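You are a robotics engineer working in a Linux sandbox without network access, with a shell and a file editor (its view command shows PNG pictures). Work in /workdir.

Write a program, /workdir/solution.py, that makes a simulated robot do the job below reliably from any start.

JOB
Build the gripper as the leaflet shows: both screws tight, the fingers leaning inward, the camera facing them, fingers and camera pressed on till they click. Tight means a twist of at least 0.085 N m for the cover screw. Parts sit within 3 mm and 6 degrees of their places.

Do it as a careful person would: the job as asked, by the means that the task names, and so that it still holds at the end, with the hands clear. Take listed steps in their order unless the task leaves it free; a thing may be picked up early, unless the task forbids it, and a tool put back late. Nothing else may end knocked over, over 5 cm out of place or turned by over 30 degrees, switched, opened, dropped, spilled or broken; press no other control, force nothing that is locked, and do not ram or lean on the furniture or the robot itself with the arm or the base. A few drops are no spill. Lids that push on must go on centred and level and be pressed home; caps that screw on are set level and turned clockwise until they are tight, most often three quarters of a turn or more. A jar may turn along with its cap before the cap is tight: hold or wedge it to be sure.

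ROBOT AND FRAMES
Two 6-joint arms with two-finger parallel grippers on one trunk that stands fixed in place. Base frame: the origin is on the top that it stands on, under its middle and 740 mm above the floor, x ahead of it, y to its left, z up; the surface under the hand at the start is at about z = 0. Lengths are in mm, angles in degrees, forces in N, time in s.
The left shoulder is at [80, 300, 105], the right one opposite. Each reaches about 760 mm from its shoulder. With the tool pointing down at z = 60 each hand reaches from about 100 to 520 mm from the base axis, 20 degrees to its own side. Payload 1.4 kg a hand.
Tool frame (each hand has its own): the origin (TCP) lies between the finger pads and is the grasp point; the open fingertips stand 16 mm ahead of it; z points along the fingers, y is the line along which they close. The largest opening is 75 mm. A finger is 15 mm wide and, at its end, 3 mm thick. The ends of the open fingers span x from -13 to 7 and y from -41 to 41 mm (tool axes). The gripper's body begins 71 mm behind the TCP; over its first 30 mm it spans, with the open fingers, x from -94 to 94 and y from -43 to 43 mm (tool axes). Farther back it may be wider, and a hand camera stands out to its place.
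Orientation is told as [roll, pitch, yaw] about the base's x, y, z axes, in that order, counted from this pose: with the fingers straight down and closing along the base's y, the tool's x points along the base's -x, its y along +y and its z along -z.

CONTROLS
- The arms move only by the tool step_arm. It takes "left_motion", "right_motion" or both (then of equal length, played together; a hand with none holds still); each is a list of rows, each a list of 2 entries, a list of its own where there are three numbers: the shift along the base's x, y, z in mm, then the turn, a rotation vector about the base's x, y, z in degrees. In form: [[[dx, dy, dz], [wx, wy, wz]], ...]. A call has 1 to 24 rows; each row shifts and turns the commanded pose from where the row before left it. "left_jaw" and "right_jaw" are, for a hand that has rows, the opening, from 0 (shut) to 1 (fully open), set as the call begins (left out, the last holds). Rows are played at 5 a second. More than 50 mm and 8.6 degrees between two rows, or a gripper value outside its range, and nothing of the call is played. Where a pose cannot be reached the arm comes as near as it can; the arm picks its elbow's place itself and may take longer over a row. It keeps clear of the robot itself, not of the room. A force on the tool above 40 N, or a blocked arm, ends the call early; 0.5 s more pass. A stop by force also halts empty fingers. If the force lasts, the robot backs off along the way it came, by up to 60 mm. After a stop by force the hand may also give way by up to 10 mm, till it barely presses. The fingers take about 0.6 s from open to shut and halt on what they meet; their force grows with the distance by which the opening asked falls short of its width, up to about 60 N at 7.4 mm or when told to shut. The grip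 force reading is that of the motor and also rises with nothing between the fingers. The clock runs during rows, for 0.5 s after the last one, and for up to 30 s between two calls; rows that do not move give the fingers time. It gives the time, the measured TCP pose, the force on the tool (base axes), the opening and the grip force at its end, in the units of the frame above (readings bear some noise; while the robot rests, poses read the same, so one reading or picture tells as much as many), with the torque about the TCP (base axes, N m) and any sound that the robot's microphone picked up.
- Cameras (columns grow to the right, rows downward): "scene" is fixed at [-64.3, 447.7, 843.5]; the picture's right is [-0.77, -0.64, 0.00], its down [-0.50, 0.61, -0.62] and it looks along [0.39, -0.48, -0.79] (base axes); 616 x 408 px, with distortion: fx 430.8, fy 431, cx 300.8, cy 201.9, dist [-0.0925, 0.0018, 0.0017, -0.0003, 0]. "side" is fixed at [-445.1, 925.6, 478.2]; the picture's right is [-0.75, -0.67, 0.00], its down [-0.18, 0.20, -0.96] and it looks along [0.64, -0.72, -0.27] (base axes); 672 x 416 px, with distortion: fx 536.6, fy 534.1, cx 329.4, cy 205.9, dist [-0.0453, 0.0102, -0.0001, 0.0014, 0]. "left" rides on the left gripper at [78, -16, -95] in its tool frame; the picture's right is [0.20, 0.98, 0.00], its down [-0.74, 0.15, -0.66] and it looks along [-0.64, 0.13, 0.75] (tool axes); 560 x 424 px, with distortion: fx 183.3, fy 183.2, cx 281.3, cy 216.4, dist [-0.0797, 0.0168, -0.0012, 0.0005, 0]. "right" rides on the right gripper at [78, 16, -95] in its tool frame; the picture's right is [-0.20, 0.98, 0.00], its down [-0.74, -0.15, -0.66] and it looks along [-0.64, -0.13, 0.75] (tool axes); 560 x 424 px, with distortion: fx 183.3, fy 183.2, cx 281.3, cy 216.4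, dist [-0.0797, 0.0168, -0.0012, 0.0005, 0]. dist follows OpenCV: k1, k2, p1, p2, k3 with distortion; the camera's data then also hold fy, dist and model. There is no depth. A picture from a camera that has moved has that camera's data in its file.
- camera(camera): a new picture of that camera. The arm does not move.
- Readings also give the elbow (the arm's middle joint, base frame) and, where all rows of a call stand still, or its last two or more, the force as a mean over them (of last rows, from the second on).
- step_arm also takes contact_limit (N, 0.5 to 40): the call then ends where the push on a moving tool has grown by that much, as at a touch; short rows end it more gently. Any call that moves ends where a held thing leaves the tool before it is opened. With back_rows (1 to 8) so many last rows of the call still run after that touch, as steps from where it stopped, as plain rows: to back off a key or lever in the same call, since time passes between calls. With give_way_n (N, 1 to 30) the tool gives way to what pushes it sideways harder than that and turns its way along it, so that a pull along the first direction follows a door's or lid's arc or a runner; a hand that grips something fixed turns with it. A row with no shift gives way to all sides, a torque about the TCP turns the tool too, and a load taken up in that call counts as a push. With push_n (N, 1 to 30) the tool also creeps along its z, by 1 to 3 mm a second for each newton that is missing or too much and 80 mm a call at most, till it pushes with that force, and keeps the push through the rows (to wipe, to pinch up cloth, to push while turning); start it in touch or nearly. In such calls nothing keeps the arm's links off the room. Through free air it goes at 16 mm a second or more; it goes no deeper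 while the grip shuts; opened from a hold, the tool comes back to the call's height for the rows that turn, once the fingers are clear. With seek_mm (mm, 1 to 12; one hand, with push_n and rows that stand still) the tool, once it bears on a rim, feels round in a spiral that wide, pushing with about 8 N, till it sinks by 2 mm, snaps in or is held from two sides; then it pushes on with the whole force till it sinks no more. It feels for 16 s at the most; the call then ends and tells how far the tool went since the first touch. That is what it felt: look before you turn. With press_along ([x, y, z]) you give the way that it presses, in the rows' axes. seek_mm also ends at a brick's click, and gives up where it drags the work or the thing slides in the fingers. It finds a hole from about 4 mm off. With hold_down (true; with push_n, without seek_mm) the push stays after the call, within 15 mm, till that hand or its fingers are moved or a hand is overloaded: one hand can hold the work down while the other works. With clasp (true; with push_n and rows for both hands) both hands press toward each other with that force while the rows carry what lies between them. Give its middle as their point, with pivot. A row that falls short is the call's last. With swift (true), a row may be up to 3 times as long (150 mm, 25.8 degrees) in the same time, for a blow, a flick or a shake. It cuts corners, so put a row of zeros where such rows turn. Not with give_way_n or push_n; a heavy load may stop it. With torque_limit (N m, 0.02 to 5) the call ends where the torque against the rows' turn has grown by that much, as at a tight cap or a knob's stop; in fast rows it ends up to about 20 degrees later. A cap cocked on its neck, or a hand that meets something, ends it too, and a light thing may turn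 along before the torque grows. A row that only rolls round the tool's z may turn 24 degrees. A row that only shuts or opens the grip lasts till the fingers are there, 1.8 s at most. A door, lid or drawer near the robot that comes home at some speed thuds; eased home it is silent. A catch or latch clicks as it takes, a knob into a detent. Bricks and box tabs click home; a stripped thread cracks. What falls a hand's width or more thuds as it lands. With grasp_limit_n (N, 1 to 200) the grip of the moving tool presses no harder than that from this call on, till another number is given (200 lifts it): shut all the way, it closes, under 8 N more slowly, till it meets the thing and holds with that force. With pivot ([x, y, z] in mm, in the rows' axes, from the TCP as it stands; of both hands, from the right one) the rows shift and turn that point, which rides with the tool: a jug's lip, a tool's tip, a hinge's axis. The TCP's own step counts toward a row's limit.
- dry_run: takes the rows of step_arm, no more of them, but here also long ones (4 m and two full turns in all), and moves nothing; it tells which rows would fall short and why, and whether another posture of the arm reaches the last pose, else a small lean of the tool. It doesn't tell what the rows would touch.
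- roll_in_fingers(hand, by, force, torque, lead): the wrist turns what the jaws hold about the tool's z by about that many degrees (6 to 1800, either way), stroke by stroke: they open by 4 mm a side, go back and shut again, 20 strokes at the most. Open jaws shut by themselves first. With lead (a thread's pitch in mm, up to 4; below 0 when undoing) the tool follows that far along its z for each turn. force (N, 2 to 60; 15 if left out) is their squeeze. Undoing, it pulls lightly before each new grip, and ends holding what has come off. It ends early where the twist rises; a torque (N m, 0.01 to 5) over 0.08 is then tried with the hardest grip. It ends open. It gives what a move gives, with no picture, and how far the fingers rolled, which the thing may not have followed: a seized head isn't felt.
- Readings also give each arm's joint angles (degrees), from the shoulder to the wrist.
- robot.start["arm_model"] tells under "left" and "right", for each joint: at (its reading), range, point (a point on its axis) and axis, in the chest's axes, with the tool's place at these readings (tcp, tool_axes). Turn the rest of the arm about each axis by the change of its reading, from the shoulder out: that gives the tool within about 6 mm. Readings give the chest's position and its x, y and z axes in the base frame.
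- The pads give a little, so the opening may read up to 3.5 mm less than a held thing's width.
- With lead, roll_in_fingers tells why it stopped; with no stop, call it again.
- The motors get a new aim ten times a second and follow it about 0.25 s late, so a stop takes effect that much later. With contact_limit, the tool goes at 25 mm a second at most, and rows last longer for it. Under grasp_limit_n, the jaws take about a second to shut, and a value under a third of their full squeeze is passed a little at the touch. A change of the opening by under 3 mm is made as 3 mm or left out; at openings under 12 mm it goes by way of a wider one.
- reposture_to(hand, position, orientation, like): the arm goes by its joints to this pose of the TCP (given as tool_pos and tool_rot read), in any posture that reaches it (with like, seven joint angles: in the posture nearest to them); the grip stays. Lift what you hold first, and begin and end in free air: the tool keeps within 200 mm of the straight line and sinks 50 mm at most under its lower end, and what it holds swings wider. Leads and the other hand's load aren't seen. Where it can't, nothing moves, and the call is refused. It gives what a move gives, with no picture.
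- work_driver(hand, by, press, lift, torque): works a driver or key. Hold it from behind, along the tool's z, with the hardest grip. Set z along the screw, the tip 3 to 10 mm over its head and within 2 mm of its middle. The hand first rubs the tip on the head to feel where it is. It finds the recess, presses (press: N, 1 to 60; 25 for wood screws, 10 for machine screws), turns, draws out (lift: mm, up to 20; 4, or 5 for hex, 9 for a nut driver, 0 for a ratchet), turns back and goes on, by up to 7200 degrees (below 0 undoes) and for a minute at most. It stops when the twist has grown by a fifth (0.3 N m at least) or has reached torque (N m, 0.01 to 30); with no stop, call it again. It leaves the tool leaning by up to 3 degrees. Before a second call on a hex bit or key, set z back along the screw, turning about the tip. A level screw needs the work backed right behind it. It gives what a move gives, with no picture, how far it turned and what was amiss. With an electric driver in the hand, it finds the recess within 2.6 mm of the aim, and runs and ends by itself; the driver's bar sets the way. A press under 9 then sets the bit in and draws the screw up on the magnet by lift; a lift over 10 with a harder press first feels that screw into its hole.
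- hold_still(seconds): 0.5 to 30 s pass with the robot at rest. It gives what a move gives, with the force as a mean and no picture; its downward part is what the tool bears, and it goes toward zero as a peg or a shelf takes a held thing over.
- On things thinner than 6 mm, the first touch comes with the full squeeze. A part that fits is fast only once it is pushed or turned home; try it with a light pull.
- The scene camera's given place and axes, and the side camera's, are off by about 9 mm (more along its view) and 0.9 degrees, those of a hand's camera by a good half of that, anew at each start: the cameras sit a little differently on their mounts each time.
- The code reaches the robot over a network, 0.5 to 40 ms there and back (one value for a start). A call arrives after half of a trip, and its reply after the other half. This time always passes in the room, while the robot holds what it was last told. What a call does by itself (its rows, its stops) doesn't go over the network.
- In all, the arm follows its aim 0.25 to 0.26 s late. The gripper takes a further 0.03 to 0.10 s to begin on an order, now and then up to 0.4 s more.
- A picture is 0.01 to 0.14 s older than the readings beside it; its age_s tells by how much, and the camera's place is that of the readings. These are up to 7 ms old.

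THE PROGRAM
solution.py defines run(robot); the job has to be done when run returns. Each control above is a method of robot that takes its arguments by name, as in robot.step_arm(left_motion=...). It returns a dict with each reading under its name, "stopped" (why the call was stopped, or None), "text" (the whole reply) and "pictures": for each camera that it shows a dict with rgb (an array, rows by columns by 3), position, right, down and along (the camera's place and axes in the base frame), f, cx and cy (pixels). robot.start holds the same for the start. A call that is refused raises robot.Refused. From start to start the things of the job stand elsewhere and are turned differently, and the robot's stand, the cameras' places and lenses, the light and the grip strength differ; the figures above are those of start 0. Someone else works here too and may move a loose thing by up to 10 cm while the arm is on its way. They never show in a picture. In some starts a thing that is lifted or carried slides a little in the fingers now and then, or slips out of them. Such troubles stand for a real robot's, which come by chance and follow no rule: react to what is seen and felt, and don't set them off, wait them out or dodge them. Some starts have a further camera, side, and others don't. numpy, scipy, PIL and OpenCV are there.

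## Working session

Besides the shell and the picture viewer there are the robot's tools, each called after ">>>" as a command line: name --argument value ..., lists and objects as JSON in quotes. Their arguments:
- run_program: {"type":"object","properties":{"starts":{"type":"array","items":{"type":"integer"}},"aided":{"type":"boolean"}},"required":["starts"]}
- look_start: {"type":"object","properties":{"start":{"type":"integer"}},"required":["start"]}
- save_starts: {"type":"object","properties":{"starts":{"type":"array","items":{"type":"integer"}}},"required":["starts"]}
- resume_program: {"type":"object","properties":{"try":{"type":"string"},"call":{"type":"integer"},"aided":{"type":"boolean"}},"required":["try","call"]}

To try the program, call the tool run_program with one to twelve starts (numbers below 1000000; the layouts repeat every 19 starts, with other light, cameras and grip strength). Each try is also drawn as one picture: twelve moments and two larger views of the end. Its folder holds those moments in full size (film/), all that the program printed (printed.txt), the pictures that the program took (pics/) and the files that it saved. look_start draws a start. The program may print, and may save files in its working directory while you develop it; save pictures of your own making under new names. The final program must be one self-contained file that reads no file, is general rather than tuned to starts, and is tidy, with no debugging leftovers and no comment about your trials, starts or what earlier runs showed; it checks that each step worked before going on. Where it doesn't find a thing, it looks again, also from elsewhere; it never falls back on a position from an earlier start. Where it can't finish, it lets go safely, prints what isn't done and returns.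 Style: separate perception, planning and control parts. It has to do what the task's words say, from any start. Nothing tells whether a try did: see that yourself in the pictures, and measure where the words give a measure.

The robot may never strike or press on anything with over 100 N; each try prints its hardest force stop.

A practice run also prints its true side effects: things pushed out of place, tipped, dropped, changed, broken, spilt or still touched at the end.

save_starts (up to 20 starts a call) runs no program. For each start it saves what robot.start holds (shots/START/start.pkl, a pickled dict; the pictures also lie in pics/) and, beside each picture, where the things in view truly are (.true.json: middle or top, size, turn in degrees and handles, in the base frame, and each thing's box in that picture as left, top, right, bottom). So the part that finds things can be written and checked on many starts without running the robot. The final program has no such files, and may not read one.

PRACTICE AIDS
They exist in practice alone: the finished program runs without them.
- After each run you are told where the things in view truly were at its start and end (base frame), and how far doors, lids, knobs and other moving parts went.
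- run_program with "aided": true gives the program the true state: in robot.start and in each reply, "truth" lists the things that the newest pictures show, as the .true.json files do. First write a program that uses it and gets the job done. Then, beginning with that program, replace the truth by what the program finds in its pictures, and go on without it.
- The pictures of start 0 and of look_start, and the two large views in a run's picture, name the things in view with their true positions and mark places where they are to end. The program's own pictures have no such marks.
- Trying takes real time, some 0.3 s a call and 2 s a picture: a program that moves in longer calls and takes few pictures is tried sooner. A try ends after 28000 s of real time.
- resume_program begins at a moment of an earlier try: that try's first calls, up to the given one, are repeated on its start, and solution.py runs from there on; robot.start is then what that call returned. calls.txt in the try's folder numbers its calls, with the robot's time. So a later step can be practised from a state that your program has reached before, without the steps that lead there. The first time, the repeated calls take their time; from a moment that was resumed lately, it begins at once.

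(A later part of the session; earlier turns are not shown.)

View /workdir/runs/042_start7/film.png

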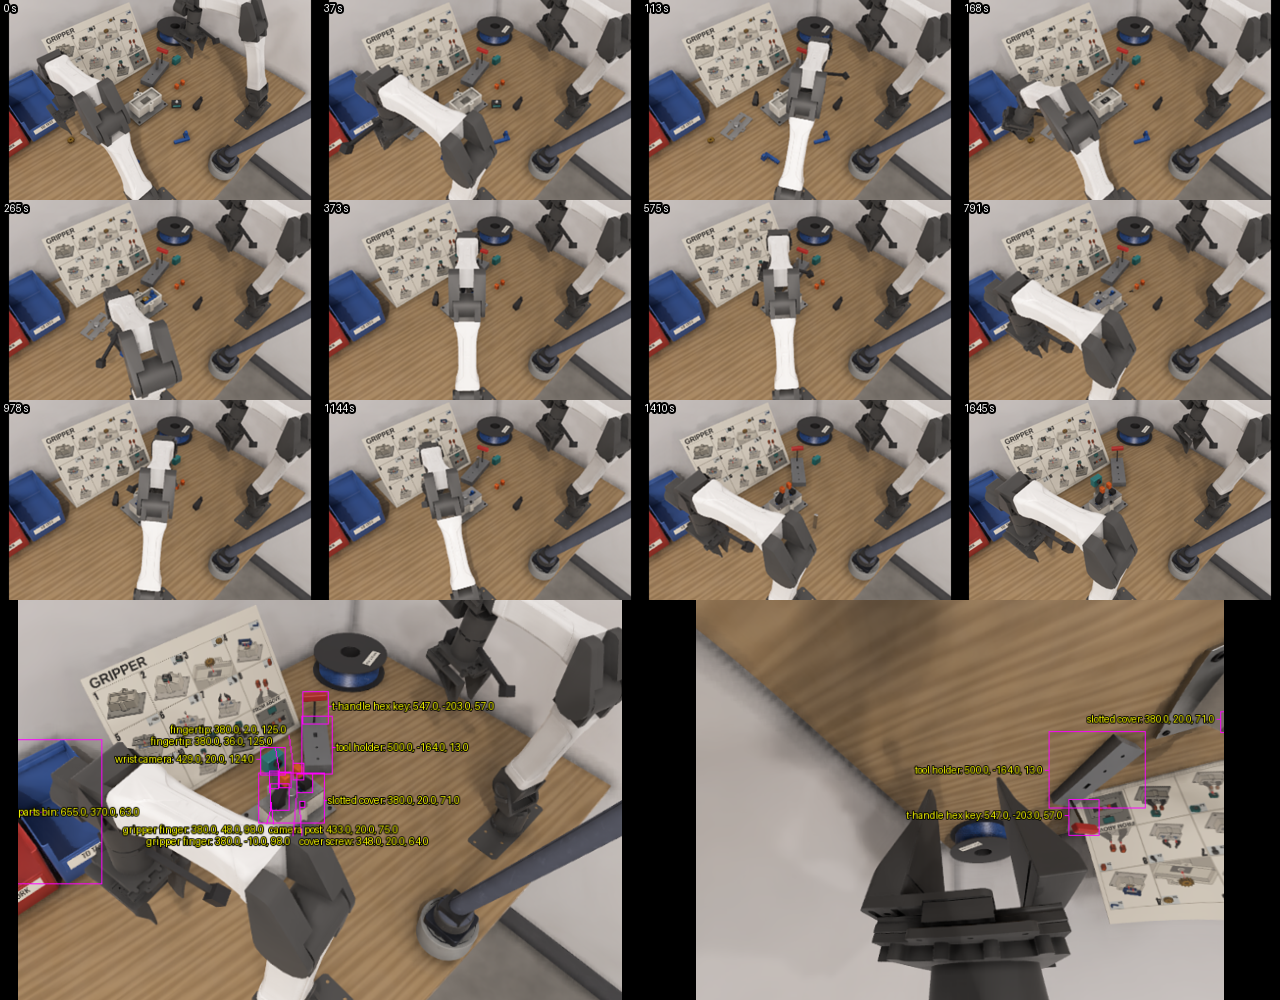

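```bash
cd /workdir; wc -l src/*.py; cat src/k_job.py
```

```text
   117 src/a_geometry.py
   134 src/b_shape.py
   210 src/c_parts.py
   155 src/d_arm.py
   262 src/e_vision.py
   240 src/f_belief.py
   349 src/g_scene.py
    48 src/h_clutter.py
   464 src/i_plan.py
   214 src/j_control.py
   488 src/k_job.py
  2681 total


# ----------------------------------------------------------------------------
# The job
# ----------------------------------------------------------------------------

LOOSE_KINDS = (HOLDER, COVER, RACK, CAMERA, TIP, PINION, MOTOR, FINGER, SCREW)
MISHAPS = (Trouble, ArithmeticError, LookupError, ValueError, cv2.error)
THREAD = 6.0
TIGHT = 0.14
SEARCH = np.array([0.55 * np.sqrt(max(k - 2, 0)) * np.array([np.cos(2.4 * k), np.sin(2.4 * k)]) for k in range(18)])


@dataclass(eq=False)
class Seat:
    """Where a part belongs on the one under it.

    On its way there it can catch on ledges so many mm higher, and it takes a shove (N) to pass them.
    It is pressed home with up to push (N), or else let go drop mm higher.
    """
    name: str
    kind: Kind
    under: "Seat"
    pose: np.ndarray
    ledges: tuple
    shove: float = 0.0
    push: float = 8.0
    clicks: bool = False
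    drop: float = 0.0
    thing: Thing = None

    @property
    def place(self):
        return self.under.thing.pose @ self.pose

    @property
    def slide(self):
        """The seat of the slide with which it runs, if there is one."""
        return self if self.kind is RACK else self.under and self.under.slide


def leaflet(housing):
    """The seats, in the order of the leaflet."""
    base = Seat("housing", HOUSING, None, np.eye(4), (), thing=housing)
    motor = Seat("motor", MOTOR, base, shift([0, 0, 24.3]), (27.7,), push=0, drop=13)
    pinion = Seat("pinion", PINION, motor, shift([0, 0, 28]), (10,))
    racks = [Seat(f"{which} slide", RACK, base, upright(x, 0, TRAY, turn), (10.5,))
             for which, x, turn in (("first", 36, 0), ("second", -36, 180))]
    cover = Seat("cover", COVER, base, shift([0, 0, RIM]), (17.5, 4))
    screws = [Seat(f"{which} screw", SCREW, base, shift([0, y, LID - 12 + THREAD]), (6,), push=4)
              for which, y in (("first", 32), ("second", -32))]
    fingers = [Seat(rack.name.replace("slide", "finger"), FINGER, rack, shift([0, 0, 15.5]), (12,), push=34, clicks=True)
               for rack in racks]
    tips = [Seat(finger.name + "tip", TIP, finger, shift([-19, 0, 46]), (12,), shove=12, push=20) for finger in fingers]
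    post = Seat("camera post", POST, base, shift([0, 53, 32.2]), (20,))
    camera = Seat("camera", CAMERA, post, shift([0, 0, 74.8]), (10,), push=34, clicks=True)
    return [motor, pinion, *racks, cover, *screws, *fingers, *tips, post, camera]


class Handler:
    """Looks for parts, takes them and sets them down."""

    def __init__(self, robot):
        self.scene = Scene(robot.start)
        self.belief = self.scene.belief
        self.rig = Rig(robot, self.belief)
        self.arms = {hand: Arm(self.rig, hand) for hand in HANDS}
        self.planner = Planner(self.scene, self.rig.postures)
        self.move, self.picture = None, None
        self.lost, self.misleading = [], []

    def survey(self):
        """Looks over the whole table with each hand in turn."""
        for hand, arm in self.arms.items():
            self.scene.pictures.append(self.rig.picture(hand, self.rig.robot.start))
            self.scene.see_own_hand(self.scene.pictures[-1])
            arm.travel([arm.solve(shift([-48, 0, 56]) @ turned_about(arm.pose[:3, 3], [0, -8, 0]) @ arm.pose)], 10)
            arm.travel([PARKED])
        for hand, arm in self.arms.items():
            for postures in SURVEY, SECOND_SURVEY:
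                for posture in postures:
                    arm.travel([posture])
                    self.scene.pictures.append(self.rig.picture(hand))
                self.scene.see_own_hand(self.scene.pictures[-1])
                arm.travel([PARKED])
                if self.scene.locate_housing(hand):
                    break
            else:
                raise Trouble("the housing is not to be seen")

    def take_stock(self):
        for kind in LOOSE_KINDS:
            hints = self.scene.search(kind) + [None] * kind.count
            self.lost += [(kind, hint) for hint in hints[:kind.count - len(self.scene.all(kind))]]
            if kind is HOLDER and self.scene.all(HOLDER):
                self.scene.find_post(self.scene.pictures)
        self.planner.clutter = Clutter(self.scene)
        if self.lost:
            self.recover()
            self.planner.clutter = Clutter(self.scene)

    def look(self, hand, *things):
        """Takes a picture and follows the things in it; tells whether it showed the last one."""
        self.picture = self.rig.picture(hand)
        fits = [self.scene.follow(thing, self.picture) for thing in things]
        self.fits = [f and round(f.agreement, 2) for f in fits]  # dev
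        return bool(fits[-1])

    def views(self, points, targets, count, but=None):
        """Takes so many pictures of the points, one by one and from different sides."""
        for hand, tool in itertools.islice(self.planner.viewpoints(points, targets, but), count + 4):
            if count == 0:
                return
            try:
                self.go(self.arms[hand], tool, VIEW_OPENING)
            except Trouble as trouble:
                print(trouble)
                continue
            self.look(hand, self.scene.housing)
            count -= 1
            yield self.picture

    def inspect(self, thing, times=1):
        """Looks at a thing from close by, from several sides if need be; tells whether it is where it should be."""
        seen = 0
        for picture in self.views(thing.points, CLOSE_BY, times + 1, thing):
            seen += bool(self.scene.follow(thing, picture))
            log("inspect", thing.kind.name, picture.hand, seen)
            snap(self, [thing])
            if seen == times:
                break
        return seen > 0

    def examine(self, thing):
        """Finds out anew how a thing lies; tells whether it is there at all."""
        found = self.scene.reconsider(thing, list(self.views(thing.points, CLOSE_BY, 4, thing)))
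        log("examined", found, truth_of(self, thing))
        snap(self, [thing])
        return found

    def hunt(self, kind, near=None):
        """Looks for a missing thing: around where it was last known to be, then everywhere."""
        pictures = []
        cleared = [place for place in self.misleading if (norm(self.misleading - place, axis=1) < 15).sum() > 2]

        def possible(place):
            free = kind is not POST or self.planner.clutter.gap(np.array([[*place[:2], 10, 0]]))[0] > 5
            return free and all(norm(place[:2] - old[:2]) > 15 for old in cleared)

        for points, count in self.planner.hiding_places(near):
            pictures += self.views(points, FROM_AFAR, count)
            suspects = self.scene.suspects(kind, pictures[-8:], possible)
            log("hunt", kind.name, points.mean(0), len(pictures), self.scene.debug)
            for suspect in suspects[:2]:
                thing = self.belief.add(kind, suspect.pose, np.eye(6))
                if self.examine(thing):
                    if kind is HOLDER:
                        self.scene.find_post(pictures)
                    return True
                cleared.append(thing.middle)
                self.belief.things.remove(thing)
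        return False

    def lose(self, thing):
        """Forgets how a thing lies, and notes that it has to be looked for."""
        self.lost.append((thing.kind, self.belief.located(thing, self.rig.postures)[0][:3, 3]))
        self.belief.things.remove(thing)

    def distrust(self, thing):
        """Loses a thing that could not be taken; a place that keeps misleading is not believed again."""
        self.misleading.append(thing.middle)
        self.lose(thing)

    def recover(self):
        while self.lost:
            self.hunt(*self.lost.pop(0))

    def go(self, arm, goal, opening=None):
        """Brings the hand to a pose by a clear way, the other arm standing aside."""
        for other in self.arms.values():
            if other is not arm:
                self.park(other)
        (posture,), (room,) = arm.true.solve(goal)
        if room < 1:
            raise Trouble(f"the {arm.hand} arm cannot reach that far")
        self.reach(arm, posture, opening)

    def park(self, arm):
        if np.abs(arm.posture - PARKED).max() > 5:
            self.reach(arm, PARKED)

    def reach(self, arm, posture, opening=None):
        path = self.planner.room(arm.hand).path(arm.posture, posture, max(opening or 0, arm.opening))
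        if path is None:
            raise Trouble(f"no clear way for the {arm.hand} arm")
        arm.travel(path, opening)

    def pick(self, move):
        """Comes down on a thing, looking again and again, and lifts it."""
        thing, hold, hand = move.thing, move.hold, move.hold.hand
        arm, housing, rise = self.arms[hand], self.scene.housing, approach(thing.kind, move.up)

        def above(height):
            return shift([0, 0, height]) @ thing.pose @ hold.pose

        def come_over():
            self.go(arm, above(rise), hold.grip.opening)
            return self.look(hand, housing, thing)

        self.belief.loosen(thing, level_spread(thing.kind, thing.pose, 2, 2, 0, 0, 0, 3))
        hidden = self.scene.bared(apply(above(rise), self.belief.mounts[hand][:3, 3]), thing.points, thing).mean() < 0.6
        if hidden or not come_over():
            if not self.inspect(thing, 2):
                self.distrust(thing)
                raise Trouble("it is not where it was")
            come_over()
        log("over", self.fits, hidden, truth_of(self, thing))
        snap(self, [thing])
        arm.settle(above(12), 2)
        self.look(hand, housing, thing)
        arm.settle(above(3), 1.2)
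        arm.settle(above(0), 0.8)
        self.look(hand, housing, thing)
        if not hold.grip.fits(arm.jaws(0, 4)):
            log("missed", arm.opening, truth_of(self, thing))
            self.distrust(thing)
            arm.jaws(hold.grip.opening, 3)
            arm.rise(rise)
            raise Trouble("it was not between the fingers")
        self.belief.hand_over(thing, hand, self.rig.postures)
        self.belief.clamp(thing, hold)
        self.move = move
        arm.rise(30)
        self.look(hand, thing)
        log("lifted", as_step(hold.pose @ thing.pose), self.fits, arm.opening, truth_of(self, thing))

    def let_go(self, arm, thing):
        self.belief.hand_over(thing, None, self.rig.postures)
        grip, self.move = self.move.hold.grip, None
        arm.jaws(grip.opening - 1, 3)
        arm.rise(approach(thing.kind, thing.up))

    def set_down(self, arm, thing, spot):
        """Leaves a held thing on the table; if it may topple, it is looked for anew."""
        def goal(height):
            return shift([0, 0, height]) @ spot @ inv(thing.pose)

        self.go(arm, goal(25))
        self.look(arm.hand, self.scene.housing, thing)
        arm.settle(goal(4), 2, thing.middle)
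        arm.slide([goal(height) for height in np.linspace(3, -4, 8)], 2)
        log("set down", as_step(inv(spot) @ arm.pose @ thing.pose), arm.force)
        arm.relax()
        self.let_go(arm, thing)
        if spot[2, 2] < 0.99:
            self.lose(thing)
        else:
            self.belief.reset(thing, upright(*thing.pose[:2, 3], 0, yaw_of(thing.pose)), spread(1.5, 1.5, 0.1, 0.1, 0.1, 2))
            thing.clear = self.look(arm.hand, thing)
            snap(self, [thing])

    def empty_hands(self):
        """Sets down what a hand still holds, or notes that it has slipped out."""
        if self.move:
            move, arm = self.move, self.arms[self.move.hold.hand]
            if move.hold.grip.fits(arm.jaws(0)):
                arm.rise(30)
                self.set_down(arm, move.thing, self.planner.resting_place(move))
                move.thing.clear = False
            else:
                print(f"The {move.thing.kind.name} has slipped out of the fingers.")
                self.move = None
                self.lose(move.thing)
                arm.rise(40)


class Builder(Handler):
    """Fits the parts, one seat after the other."""

    def __init__(self, robot):
        super().__init__(robot)
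        self.seats, self.done = [], []

    def build(self):
        if self.seats: return self.go_on()  # dev
        self.survey()
        checkpoint(self, "survey")
        self.take_stock()
        self.seats = leaflet(self.scene.housing)
        checkpoint(self, "stock")
        self.go_on()  # dev
    def go_on(self):  # dev
        for seat in self.seats:
            if seat.name in self.done:  # dev
                continue  # dev
            self.planner.attempts = []
            self.persist(self.fit, seat)
            if seat.kind is SCREW:
                self.persist(self.tighten, seat)
            self.done.append(seat.name)
            print(f"The {seat.name} is in place.")
            checkpoint(self, seat.name.replace(" ", ""))

    def persist(self, step, seat):
        """Tries a step until it has worked, clearing up after each failure."""
        for _ in range(12):
            try:
                self.empty_hands()
                return step(seat)
            except MISHAPS as trouble:
                print(f"{seat.name}: {trouble}")
                log(__import__("traceback").format_exc() * (not isinstance(trouble, Trouble)))
        raise Hopeless(f"the {seat.name} could not be fitted")

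    def loose(self, kind):
        """The things of a kind that are still to be fitted, each of them well known."""
        for thing in self.scene.all(kind):
            if not thing.fitted and not thing.clear and not self.examine(thing):
                self.lose(thing)
        self.recover()
        if all(thing.fitted for thing in self.scene.all(kind)) and not self.hunt(kind):
            raise Hopeless(f"the {kind.name} is nowhere to be seen")
        return [thing for thing in self.scene.all(kind) if not thing.fitted]

    def fit(self, seat):
        """Brings a part to its seat, by way of spots on the table if it needs another hold."""
        turns = seat.kind.likenesses
        for _ in range(5):
            things = self.loose(seat.kind)
            places = seat.place @ shift([0, 0, seat.drop]) @ turns
            move = self.planner.choose(things, places, seat.ledges[0] - seat.drop + 12)
            if not move.thing:
                for thing in things:
                    self.distrust(thing)
                raise Trouble("no hand can take it there")
            log(seat.name, move.merit, move.hold.hand, move.hold.grip, move.hold.liking, move.up, move.place, move.spot is not None and (move.spot[:2, 3], move.spot[2, :3]))
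            arm = self.arms[move.hold.hand]
            self.planner.attempts.append(move.hold)
            self.pick(move)
            if move.spot is None:
                self.insert(arm, move.thing, seat, turns[move.place])
                if seat.under.slide:
                    self.centre(arm, seat)
                return self.release(arm, move.thing, seat)
            self.set_down(arm, move.thing, move.spot)
        raise Trouble("no hold leads to the seat")

    def insert(self, arm, thing, seat, turn):
        """Lowers a held part past each ledge, lifting it and trying a little aside where it catches, and presses it home."""
        marks = list(dict.fromkeys([self.scene.housing, seat.under.thing, thing]))

        def held():
            return thing.pose @ inv(turn)

        def goal(height, aside=(0, 0)):
            return seat.place @ shift([*aside, height]) @ inv(held())

        def offset():
            return (inv(seat.place) @ arm.pose @ held())[:3, 3]

        def press(force):
            arm.push(goal(offset()[2], offset()[:2] / 2), force, held()[:3, 3])

        self.go(arm, goal(seat.ledges[0] + 12))
        self.look(arm.hand, *marks)
        log("arrived", self.fits, offset(), arm.opening, truth_of(self, thing))
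        arm.sounds.clear()
        for ledge in seat.ledges:
            drift = np.zeros(2)
            for aside in SEARCH:
                arm.settle(goal(ledge + 2.5, aside - drift), 0.7, held()[:3, 3])
                self.look(arm.hand, *marks)
                snap(self, marks[::-1]) if not aside.any() else 0
                arm.slide([goal(ledge + height, aside - drift) for height in np.linspace(1.5, -7, 9)], 2)
                drift += 0.4 * (offset()[:2] - aside)
                if seat.shove:
                    press(seat.shove)
                log("tried", self.fits, aside, offset(), arm.force)
                if offset()[2] < ledge - min(3, 0.55 * ledge) - 0.17 * seat.shove:
                    break
            else:
                raise Trouble("it does not go in")
        aside = offset()[:2] / 2
        arm.slide([goal(height, aside) for height in np.linspace(offset()[2] - 3, seat.drop - (not seat.drop), 6)], 2)
        for force in np.linspace(0, seat.push, int(seat.push / 4) + 1)[1:]:
            if seat.clicks and arm.sounds:
                break
            press(force)
        log("pushed", seat.push and force, offset(), arm.force, arm.sounds)
        arm.relax()
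        log("relaxed", offset(), arm.force)
        if seat.clicks and not arm.sounds:
            raise Trouble("it does not click")

    def slides_drift(self, hand):
        """Looks how far the slides have run outward from their places; the pinion couples them, with some play."""
        slides = [seat for seat in self.seats if seat.kind is RACK]
        riders = [[seat.thing for seat in self.seats if seat.thing and seat.slide is slide] for slide in slides]
        for things, sigma in (riders[0] + riders[1], 1.5), (riders[0], 0.4), (riders[1], 0.4):
            self.belief.loosen_jointly(things, sigma)
        self.look(hand, self.scene.housing)
        fits = [self.scene.follow(thing, self.picture) for things in riders for thing in things[-2:]]
        drifts = [(inv(slide.place) @ slide.thing.pose)[0, 3] for slide in slides]
        log("drift", self.fits, [f and f.agreement for f in fits], drifts, slides_truth(self))
        return np.mean(drifts) if any(fits) else 0.0

    def centre(self, arm, seat):
        """Pressing a part on shifts the slides: leads them back by that part."""
        for _ in range(5):
            drift = self.slides_drift(arm.hand)
            if abs(drift) < 0.4:
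                break
            arm.settle(shift(-drift * seat.place[:3, 0]) @ arm.pose, 0.3, tries=2)
        arm.relax()

    def release(self, arm, thing, seat):
        """Lets go of a part in its seat, and makes sure that it sits there."""
        self.let_go(arm, thing)
        self.belief.relabel(thing, seat.kind.alignment(thing.pose, seat.place))
        thing.pose = thing.pose @ shift([0, 0, -seat.drop])
        self.belief.loosen(thing, spread(2, 2, 2, 2, 2, 2))
        self.belief.assume(partial(self.belief.relative, thing, seat.under.thing, self.rig.postures),
                           seat.pose, [0.5, 0.5, 1.5, 0.5, 0.5, 1 if seat.kind.period else 30])
        thing.fitted = True
        seen = self.look(arm.hand, self.scene.housing, thing) or self.inspect(thing) or self.examine(thing)
        log("left", self.fits, as_step(inv(seat.place) @ thing.pose), truth_of(self, thing))
        snap(self, [thing, seat.under.thing])
        if not seen and self.hunt(thing.kind, thing.middle):
            self.belief.things.remove(thing)
            raise Trouble("it has fallen off its seat")
        self.belief.relabel(thing, seat.kind.alignment(thing.pose, seat.place))
        off = as_step(inv(seat.place) @ thing.pose)
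        if norm(off[:3]) > 2.7 or norm(off[3:]) > 15:
            thing.fitted = False
            raise Trouble("it does not sit right")
        seat.thing = thing

    def tighten(self, seat):
        """Turns a screw down with the fingers until it twists back hard."""
        housing, screw, home = seat.under.thing, seat.thing, seat.pose @ shift([0, 0, -THREAD])
        hand, tools = self.planner.stroke(screw, housing.pose @ home)
        if len(tools) < 6:
            raise Trouble("there is no room to turn it")
        arm, stroke, turned = self.arms[hand], inv(housing.pose) @ tools, 0.0
        self.go(arm, shift([0, 0, 25]) @ tools[0], 20)
        self.look(hand, housing, screw)
        tools = housing.pose @ stroke
        twists = [0.0, 0.0]
        while turned < 360 * THREAD + 1200:
            arm.settle(tools[0], 1.2)
            arm.jaws(0, 4)
            reached, twist = arm.twist_through(shift([0, 0, -3 * (turned < 300)]) @ tools)
            turned, twists = turned + max(reached, 3) * Planner.STROKE_STEP, [twists[1], twist]
            arm.relax()
            arm.jaws(20)
            if min(twists) > TIGHT:
                break
            arm.slide(tools[reached::-1], 0)
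        log("turned", hand, len(tools), turned, twists, arm.sounds)
        arm.rise(25)
        self.belief.loosen(screw, spread(0.2, 0.2, 3, 0.1, 0.1, 1))
        screw.pose = housing.pose @ home @ shift([0, 0, max(THREAD - turned / 360, 0) / 2])
        seen = self.look(hand, housing, screw) or self.inspect(screw)
        height = (inv(housing.pose @ home) @ screw.pose)[2, 3]
        log("tight", self.fits, height, truth_of(self, screw))
        snap(self, [screw, housing])
        if min(twists) <= TIGHT or not seen or height > 1.8:
            raise Trouble("it is not tight yet")

    def withdraw(self):
        """Leaves both hands empty and clear of everything."""
        for step in (self.empty_hands, self.empty_hands, *(partial(self.park, arm) for arm in self.arms.values())):
            try:
                step()
            except MISHAPS as trouble:
                print(trouble)


def run(robot):
    builder = Builder(robot)
    try:
        builder.build()
    except (Hopeless, *MISHAPS) as trouble:
        left = [seat.name for seat in builder.seats if seat.name not in builder.done]
        print(f"Not finished, as {trouble}. Still to do: {', '.join(left) or 'everything'}.")
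    else:
        print("The gripper is built.")
    builder.withdraw()
```

```bash
cd /workdir; cat src/j_control.py
```

```text
# ----------------------------------------------------------------------------
# Control
# ----------------------------------------------------------------------------

FULL_OPENING = 75.0


class Trouble(Exception):
    """A step did not work out."""


class Hopeless(Exception):
    """Trying again would be of no use."""


class Rig:
    """The robot's newest readings, and its cameras."""

    def __init__(self, robot, belief):
        self.robot, self.belief = robot, belief
        self.postures, self.openings = {}, {}
        self.note(robot.start)

    def note(self, reading):
        self.reading = reading
        for hand in HANDS:
            self.postures[hand] = self.belief.posture(reading, hand)
            self.openings[hand] = reading[hand + "_opening"]

    def picture(self, hand, reply=None):
        reply = reply or self.robot.camera(camera=hand)
        picture = Picture(reply["pictures"][hand], hand, dict(self.postures), dict(self.openings))
        self.belief.moved(hand, picture.postures[hand])
        self.belief.aim(picture)
        return picture


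class Arm:
    """Moves one arm by its joints, and makes up for their softness and friction."""
    STIFFNESS = np.radians([80, 80, 80, 10, 10, 10])
    FRICTION = np.array([0.2, 0.34, 0.32, 0.27, 0.28, 0.22])

    def __init__(self, rig, hand):
        self.rig, self.hand, self.chain = rig, hand, rig.belief.chains[hand]
        self.aim, self.sounds = self.posture, []
        self.sag, self.sag_doubt = np.zeros(6), 0.1
        self.stiff = False

    @property
    def posture(self):
        return self.rig.postures[self.hand]

    @property
    def opening(self):
        return self.rig.openings[self.hand]

    @property
    def true(self):
        return self.rig.belief.arm(self.hand)

    @property
    def pose(self):
        return self.true.pose(self.posture)

    @property
    def force(self):
        reading = self.rig.reading
        return np.array(reading.get(self.hand + "_mean force", reading[self.hand + "_contact_force"]))

    def play(self, aims, rest=0, opening=None, **options):
        """Plays one row for each aim, and some still ones; tells whether a torque limit ended them."""
        aims = [self.aim, *aims]
        aims = aims[:1] + [aim for a, b in zip(aims, aims[1:]) for aim in np.linspace(a, b, self.rows_for(a, b) + 1)[1:]]
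        aims += aims[-1:] * rest
        if opening is not None:
            options[self.hand + "_jaw"] = float(np.clip(opening / FULL_OPENING, 0, 1))
        for first in range(0, len(aims) - 1, 24):
            batch = aims[first:first + 25]
            poses = self.chain.links(batch)[0]
            rows = [[(b[:3, 3] - a[:3, 3]).round(5).tolist(), rotvec(b[:3, :3] @ a[:3, :3].T).round(5).tolist()]
                    for a, b in zip(poses, poses[1:])]
            try:
                reply = self.rig.robot.step_arm(**{self.hand + "_motion": rows}, **options)
            except self.rig.robot.Refused as refusal:
                raise Trouble(f"the {self.hand} arm refused a move: {refusal}") from refusal
            self.rig.note(reply)
            self.sounds += [sound for sound in ("snap", "click") if sound in str(reply.get("heard"))]
            stopped = reply["stopped"] or next((key for key in reply if "out of reach" in key), None)
            if stopped:
                self.aim, self.sag_doubt = self.posture, 0.3
                if "torque" in stopped:
                    return True
                raise Trouble(f"the {self.hand} arm fell short: {stopped}")
            self.aim = batch[-1]
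        return False

    def rows_for(self, start, goal):
        a, b = self.chain.links([start, goal])[0]
        return int(max(norm(b[:3, 3] - a[:3, 3]) / 48, norm(rotvec(b[:3, :3] @ a[:3, :3].T)) / 8.4)) + 1

    def eased(self, start, goal, pace):
        """Aims from start to goal that begin and end gently and go at most pace mm a row."""
        poses = self.chain.links(np.linspace(start, goal, 13))[0]
        length = max(max(norm(b[:3, 3] - a[:3, 3]) / pace, norm(rotvec(b[:3, :3] @ a[:3, :3].T)) / 8)
                     for a, b in zip(poses, poses[1:])) * 12
        if length < 1:
            return [goal] * bool(length > 1e-6)
        count = int(length) + 3
        steps = np.minimum(np.minimum(np.arange(count) + 0.7, count - np.arange(count) - 0.3), 2)
        return list(start + (goal - start) * (np.cumsum(steps) / steps.sum())[:, None])

    def drag(self, lead):
        """How far friction keeps the joints behind an aim that led them by so much."""
        return self.FRICTION * np.tanh(lead / 0.5)

    def learn_sag(self, before):
        """Notes where the joints hang in free air, after a move from that posture."""
        self.sag_doubt += 0.001 + (0.02 * norm(self.posture - before)) ** 2
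        gain = self.sag_doubt / (self.sag_doubt + 0.025)
        self.sag = self.sag + gain * (self.aim - self.posture - self.drag(self.aim - self.sag - before) - self.sag)
        self.sag_doubt *= 1 - gain

    def aim_for(self, posture, start):
        """The aim that brings the joints from start to that posture in free air."""
        lead = posture - start
        for _ in range(4):
            lead = posture - start + self.drag(lead)
        return start + self.sag + lead

    def travel(self, path, opening=None, pace=40):
        stops = [self.posture]
        for posture in path:
            if np.abs(posture - stops[-1]).max() > 1e-3:
                stops.append(posture)
        ends = [self.aim] + [self.aim_for(b, a) for a, b in zip(stops, stops[1:])]
        self.play([aim for a, b in zip(ends, ends[1:]) for aim in self.eased(a, b, pace)], 1, opening)
        self.learn_sag(stops[max(len(stops) - 2, 0)])

    def solve(self, goal):
        (posture,), (room,) = self.true.solve(goal, self.posture)
        if room < 0.3:
            raise Trouble(f"the {self.hand} arm cannot reach that far")
        return posture

    def toward(self, goal):
        """One move toward a pose in free air."""
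        before = self.posture
        aims = self.eased(self.aim, self.aim_for(self.solve(goal), before), 12)
        self.play(aims, int(not aims))
        self.learn_sag(before)

    def miss(self, goal, point):
        """By how much a point of the tool, and the tool's axes, fall short of a goal."""
        pose = self.pose
        return np.r_[apply(goal, point) - apply(pose, point), rotvec(goal[:3, :3] @ pose[:3, :3].T)]

    def settle(self, goal, within=1.0, point=(0, 0, 10), tries=6):
        """Moves toward a pose again and again, until a point of the tool lies close to where it should."""
        for _ in range(tries):
            self.toward(goal)
            miss = self.miss(goal, point)
            if norm(miss[:2]) < within and abs(miss[2]) < max(within, 0.8) and norm(miss[3:]) < 0.6 + 0.3 * within:
                return True
        return False

    def strain(self, force, point, torque=(0, 0, 0)):
        """How far the joints' aims must lead them for the tool to exert a force at a point."""
        rates = self.true.rates(self.posture, point)
        return (np.degrees(rates[:, :3]) @ force / 1000 + rates[:, 3:] @ torque) / self.STIFFNESS

    def slide(self, poses, rest=1, **options):
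        """Leads the tool through poses, one a row, without minding whether it can follow."""
        postures, room = self.true.solve(poses, self.posture)
        if room.min() < 0:
            raise Trouble(f"the {self.hand} arm cannot reach that far")
        lead = self.aim_for(postures[-1], self.posture) - postures[-1]
        return self.play(list(postures + lead), rest, **options)

    def rise(self, height):
        """Goes straight up, gently at first, and no farther than the joints allow."""
        start = self.pose
        poses = np.array([shift([0, 0, height * share]) @ start for share in (0.07, 0.17, 0.33, 0.53, 0.75, 0.92, 1)])
        poses = poses[self.true.solve(poses, self.posture)[1] > 0.5]
        if len(poses):
            self.slide(poses)

    def twist_through(self, tools):
        """Turns what the jaws hold through these poses; tells up to which one, and the torque (N m) against it there."""
        stopped = self.slide(tools[1:len(tools) - 4 * self.stiff], 0, torque_limit=0.2)
        reached = int(np.argmax((tools[:, :3, :3] * self.pose[:3, :3]).sum((1, 2))))
        self.stiff = stopped or self.rig.reading[self.hand + "_moment"][2] > 0.12
        if not self.stiff or reached + 4 >= len(tools):
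            return reached, 0.0
        twists = []
        for reached in range(reached + 1, reached + 5):
            self.slide(tools[reached:reached + 1], 0)
            twists.append(self.rig.reading[self.hand + "_moment"][2])
        log("twists", reached, twists)
        return reached, np.mean(twists[1:])

    def push(self, pose, force, point, rest=2, pace=6):
        """Holds the tool at a pose and presses downward at a point of it."""
        aim = self.solve(pose) + self.sag + self.strain(-force * EZ, apply(pose, point))
        self.play(self.eased(self.aim, aim, pace), rest)

    def relax(self):
        """Ends all pushing where the tool stands."""
        self.play(self.eased(self.aim, self.posture + self.sag, 10), 1)

    def jaws(self, opening, rows=2, **options):
        self.play([], rows, opening, **options)
        return self.opening
```

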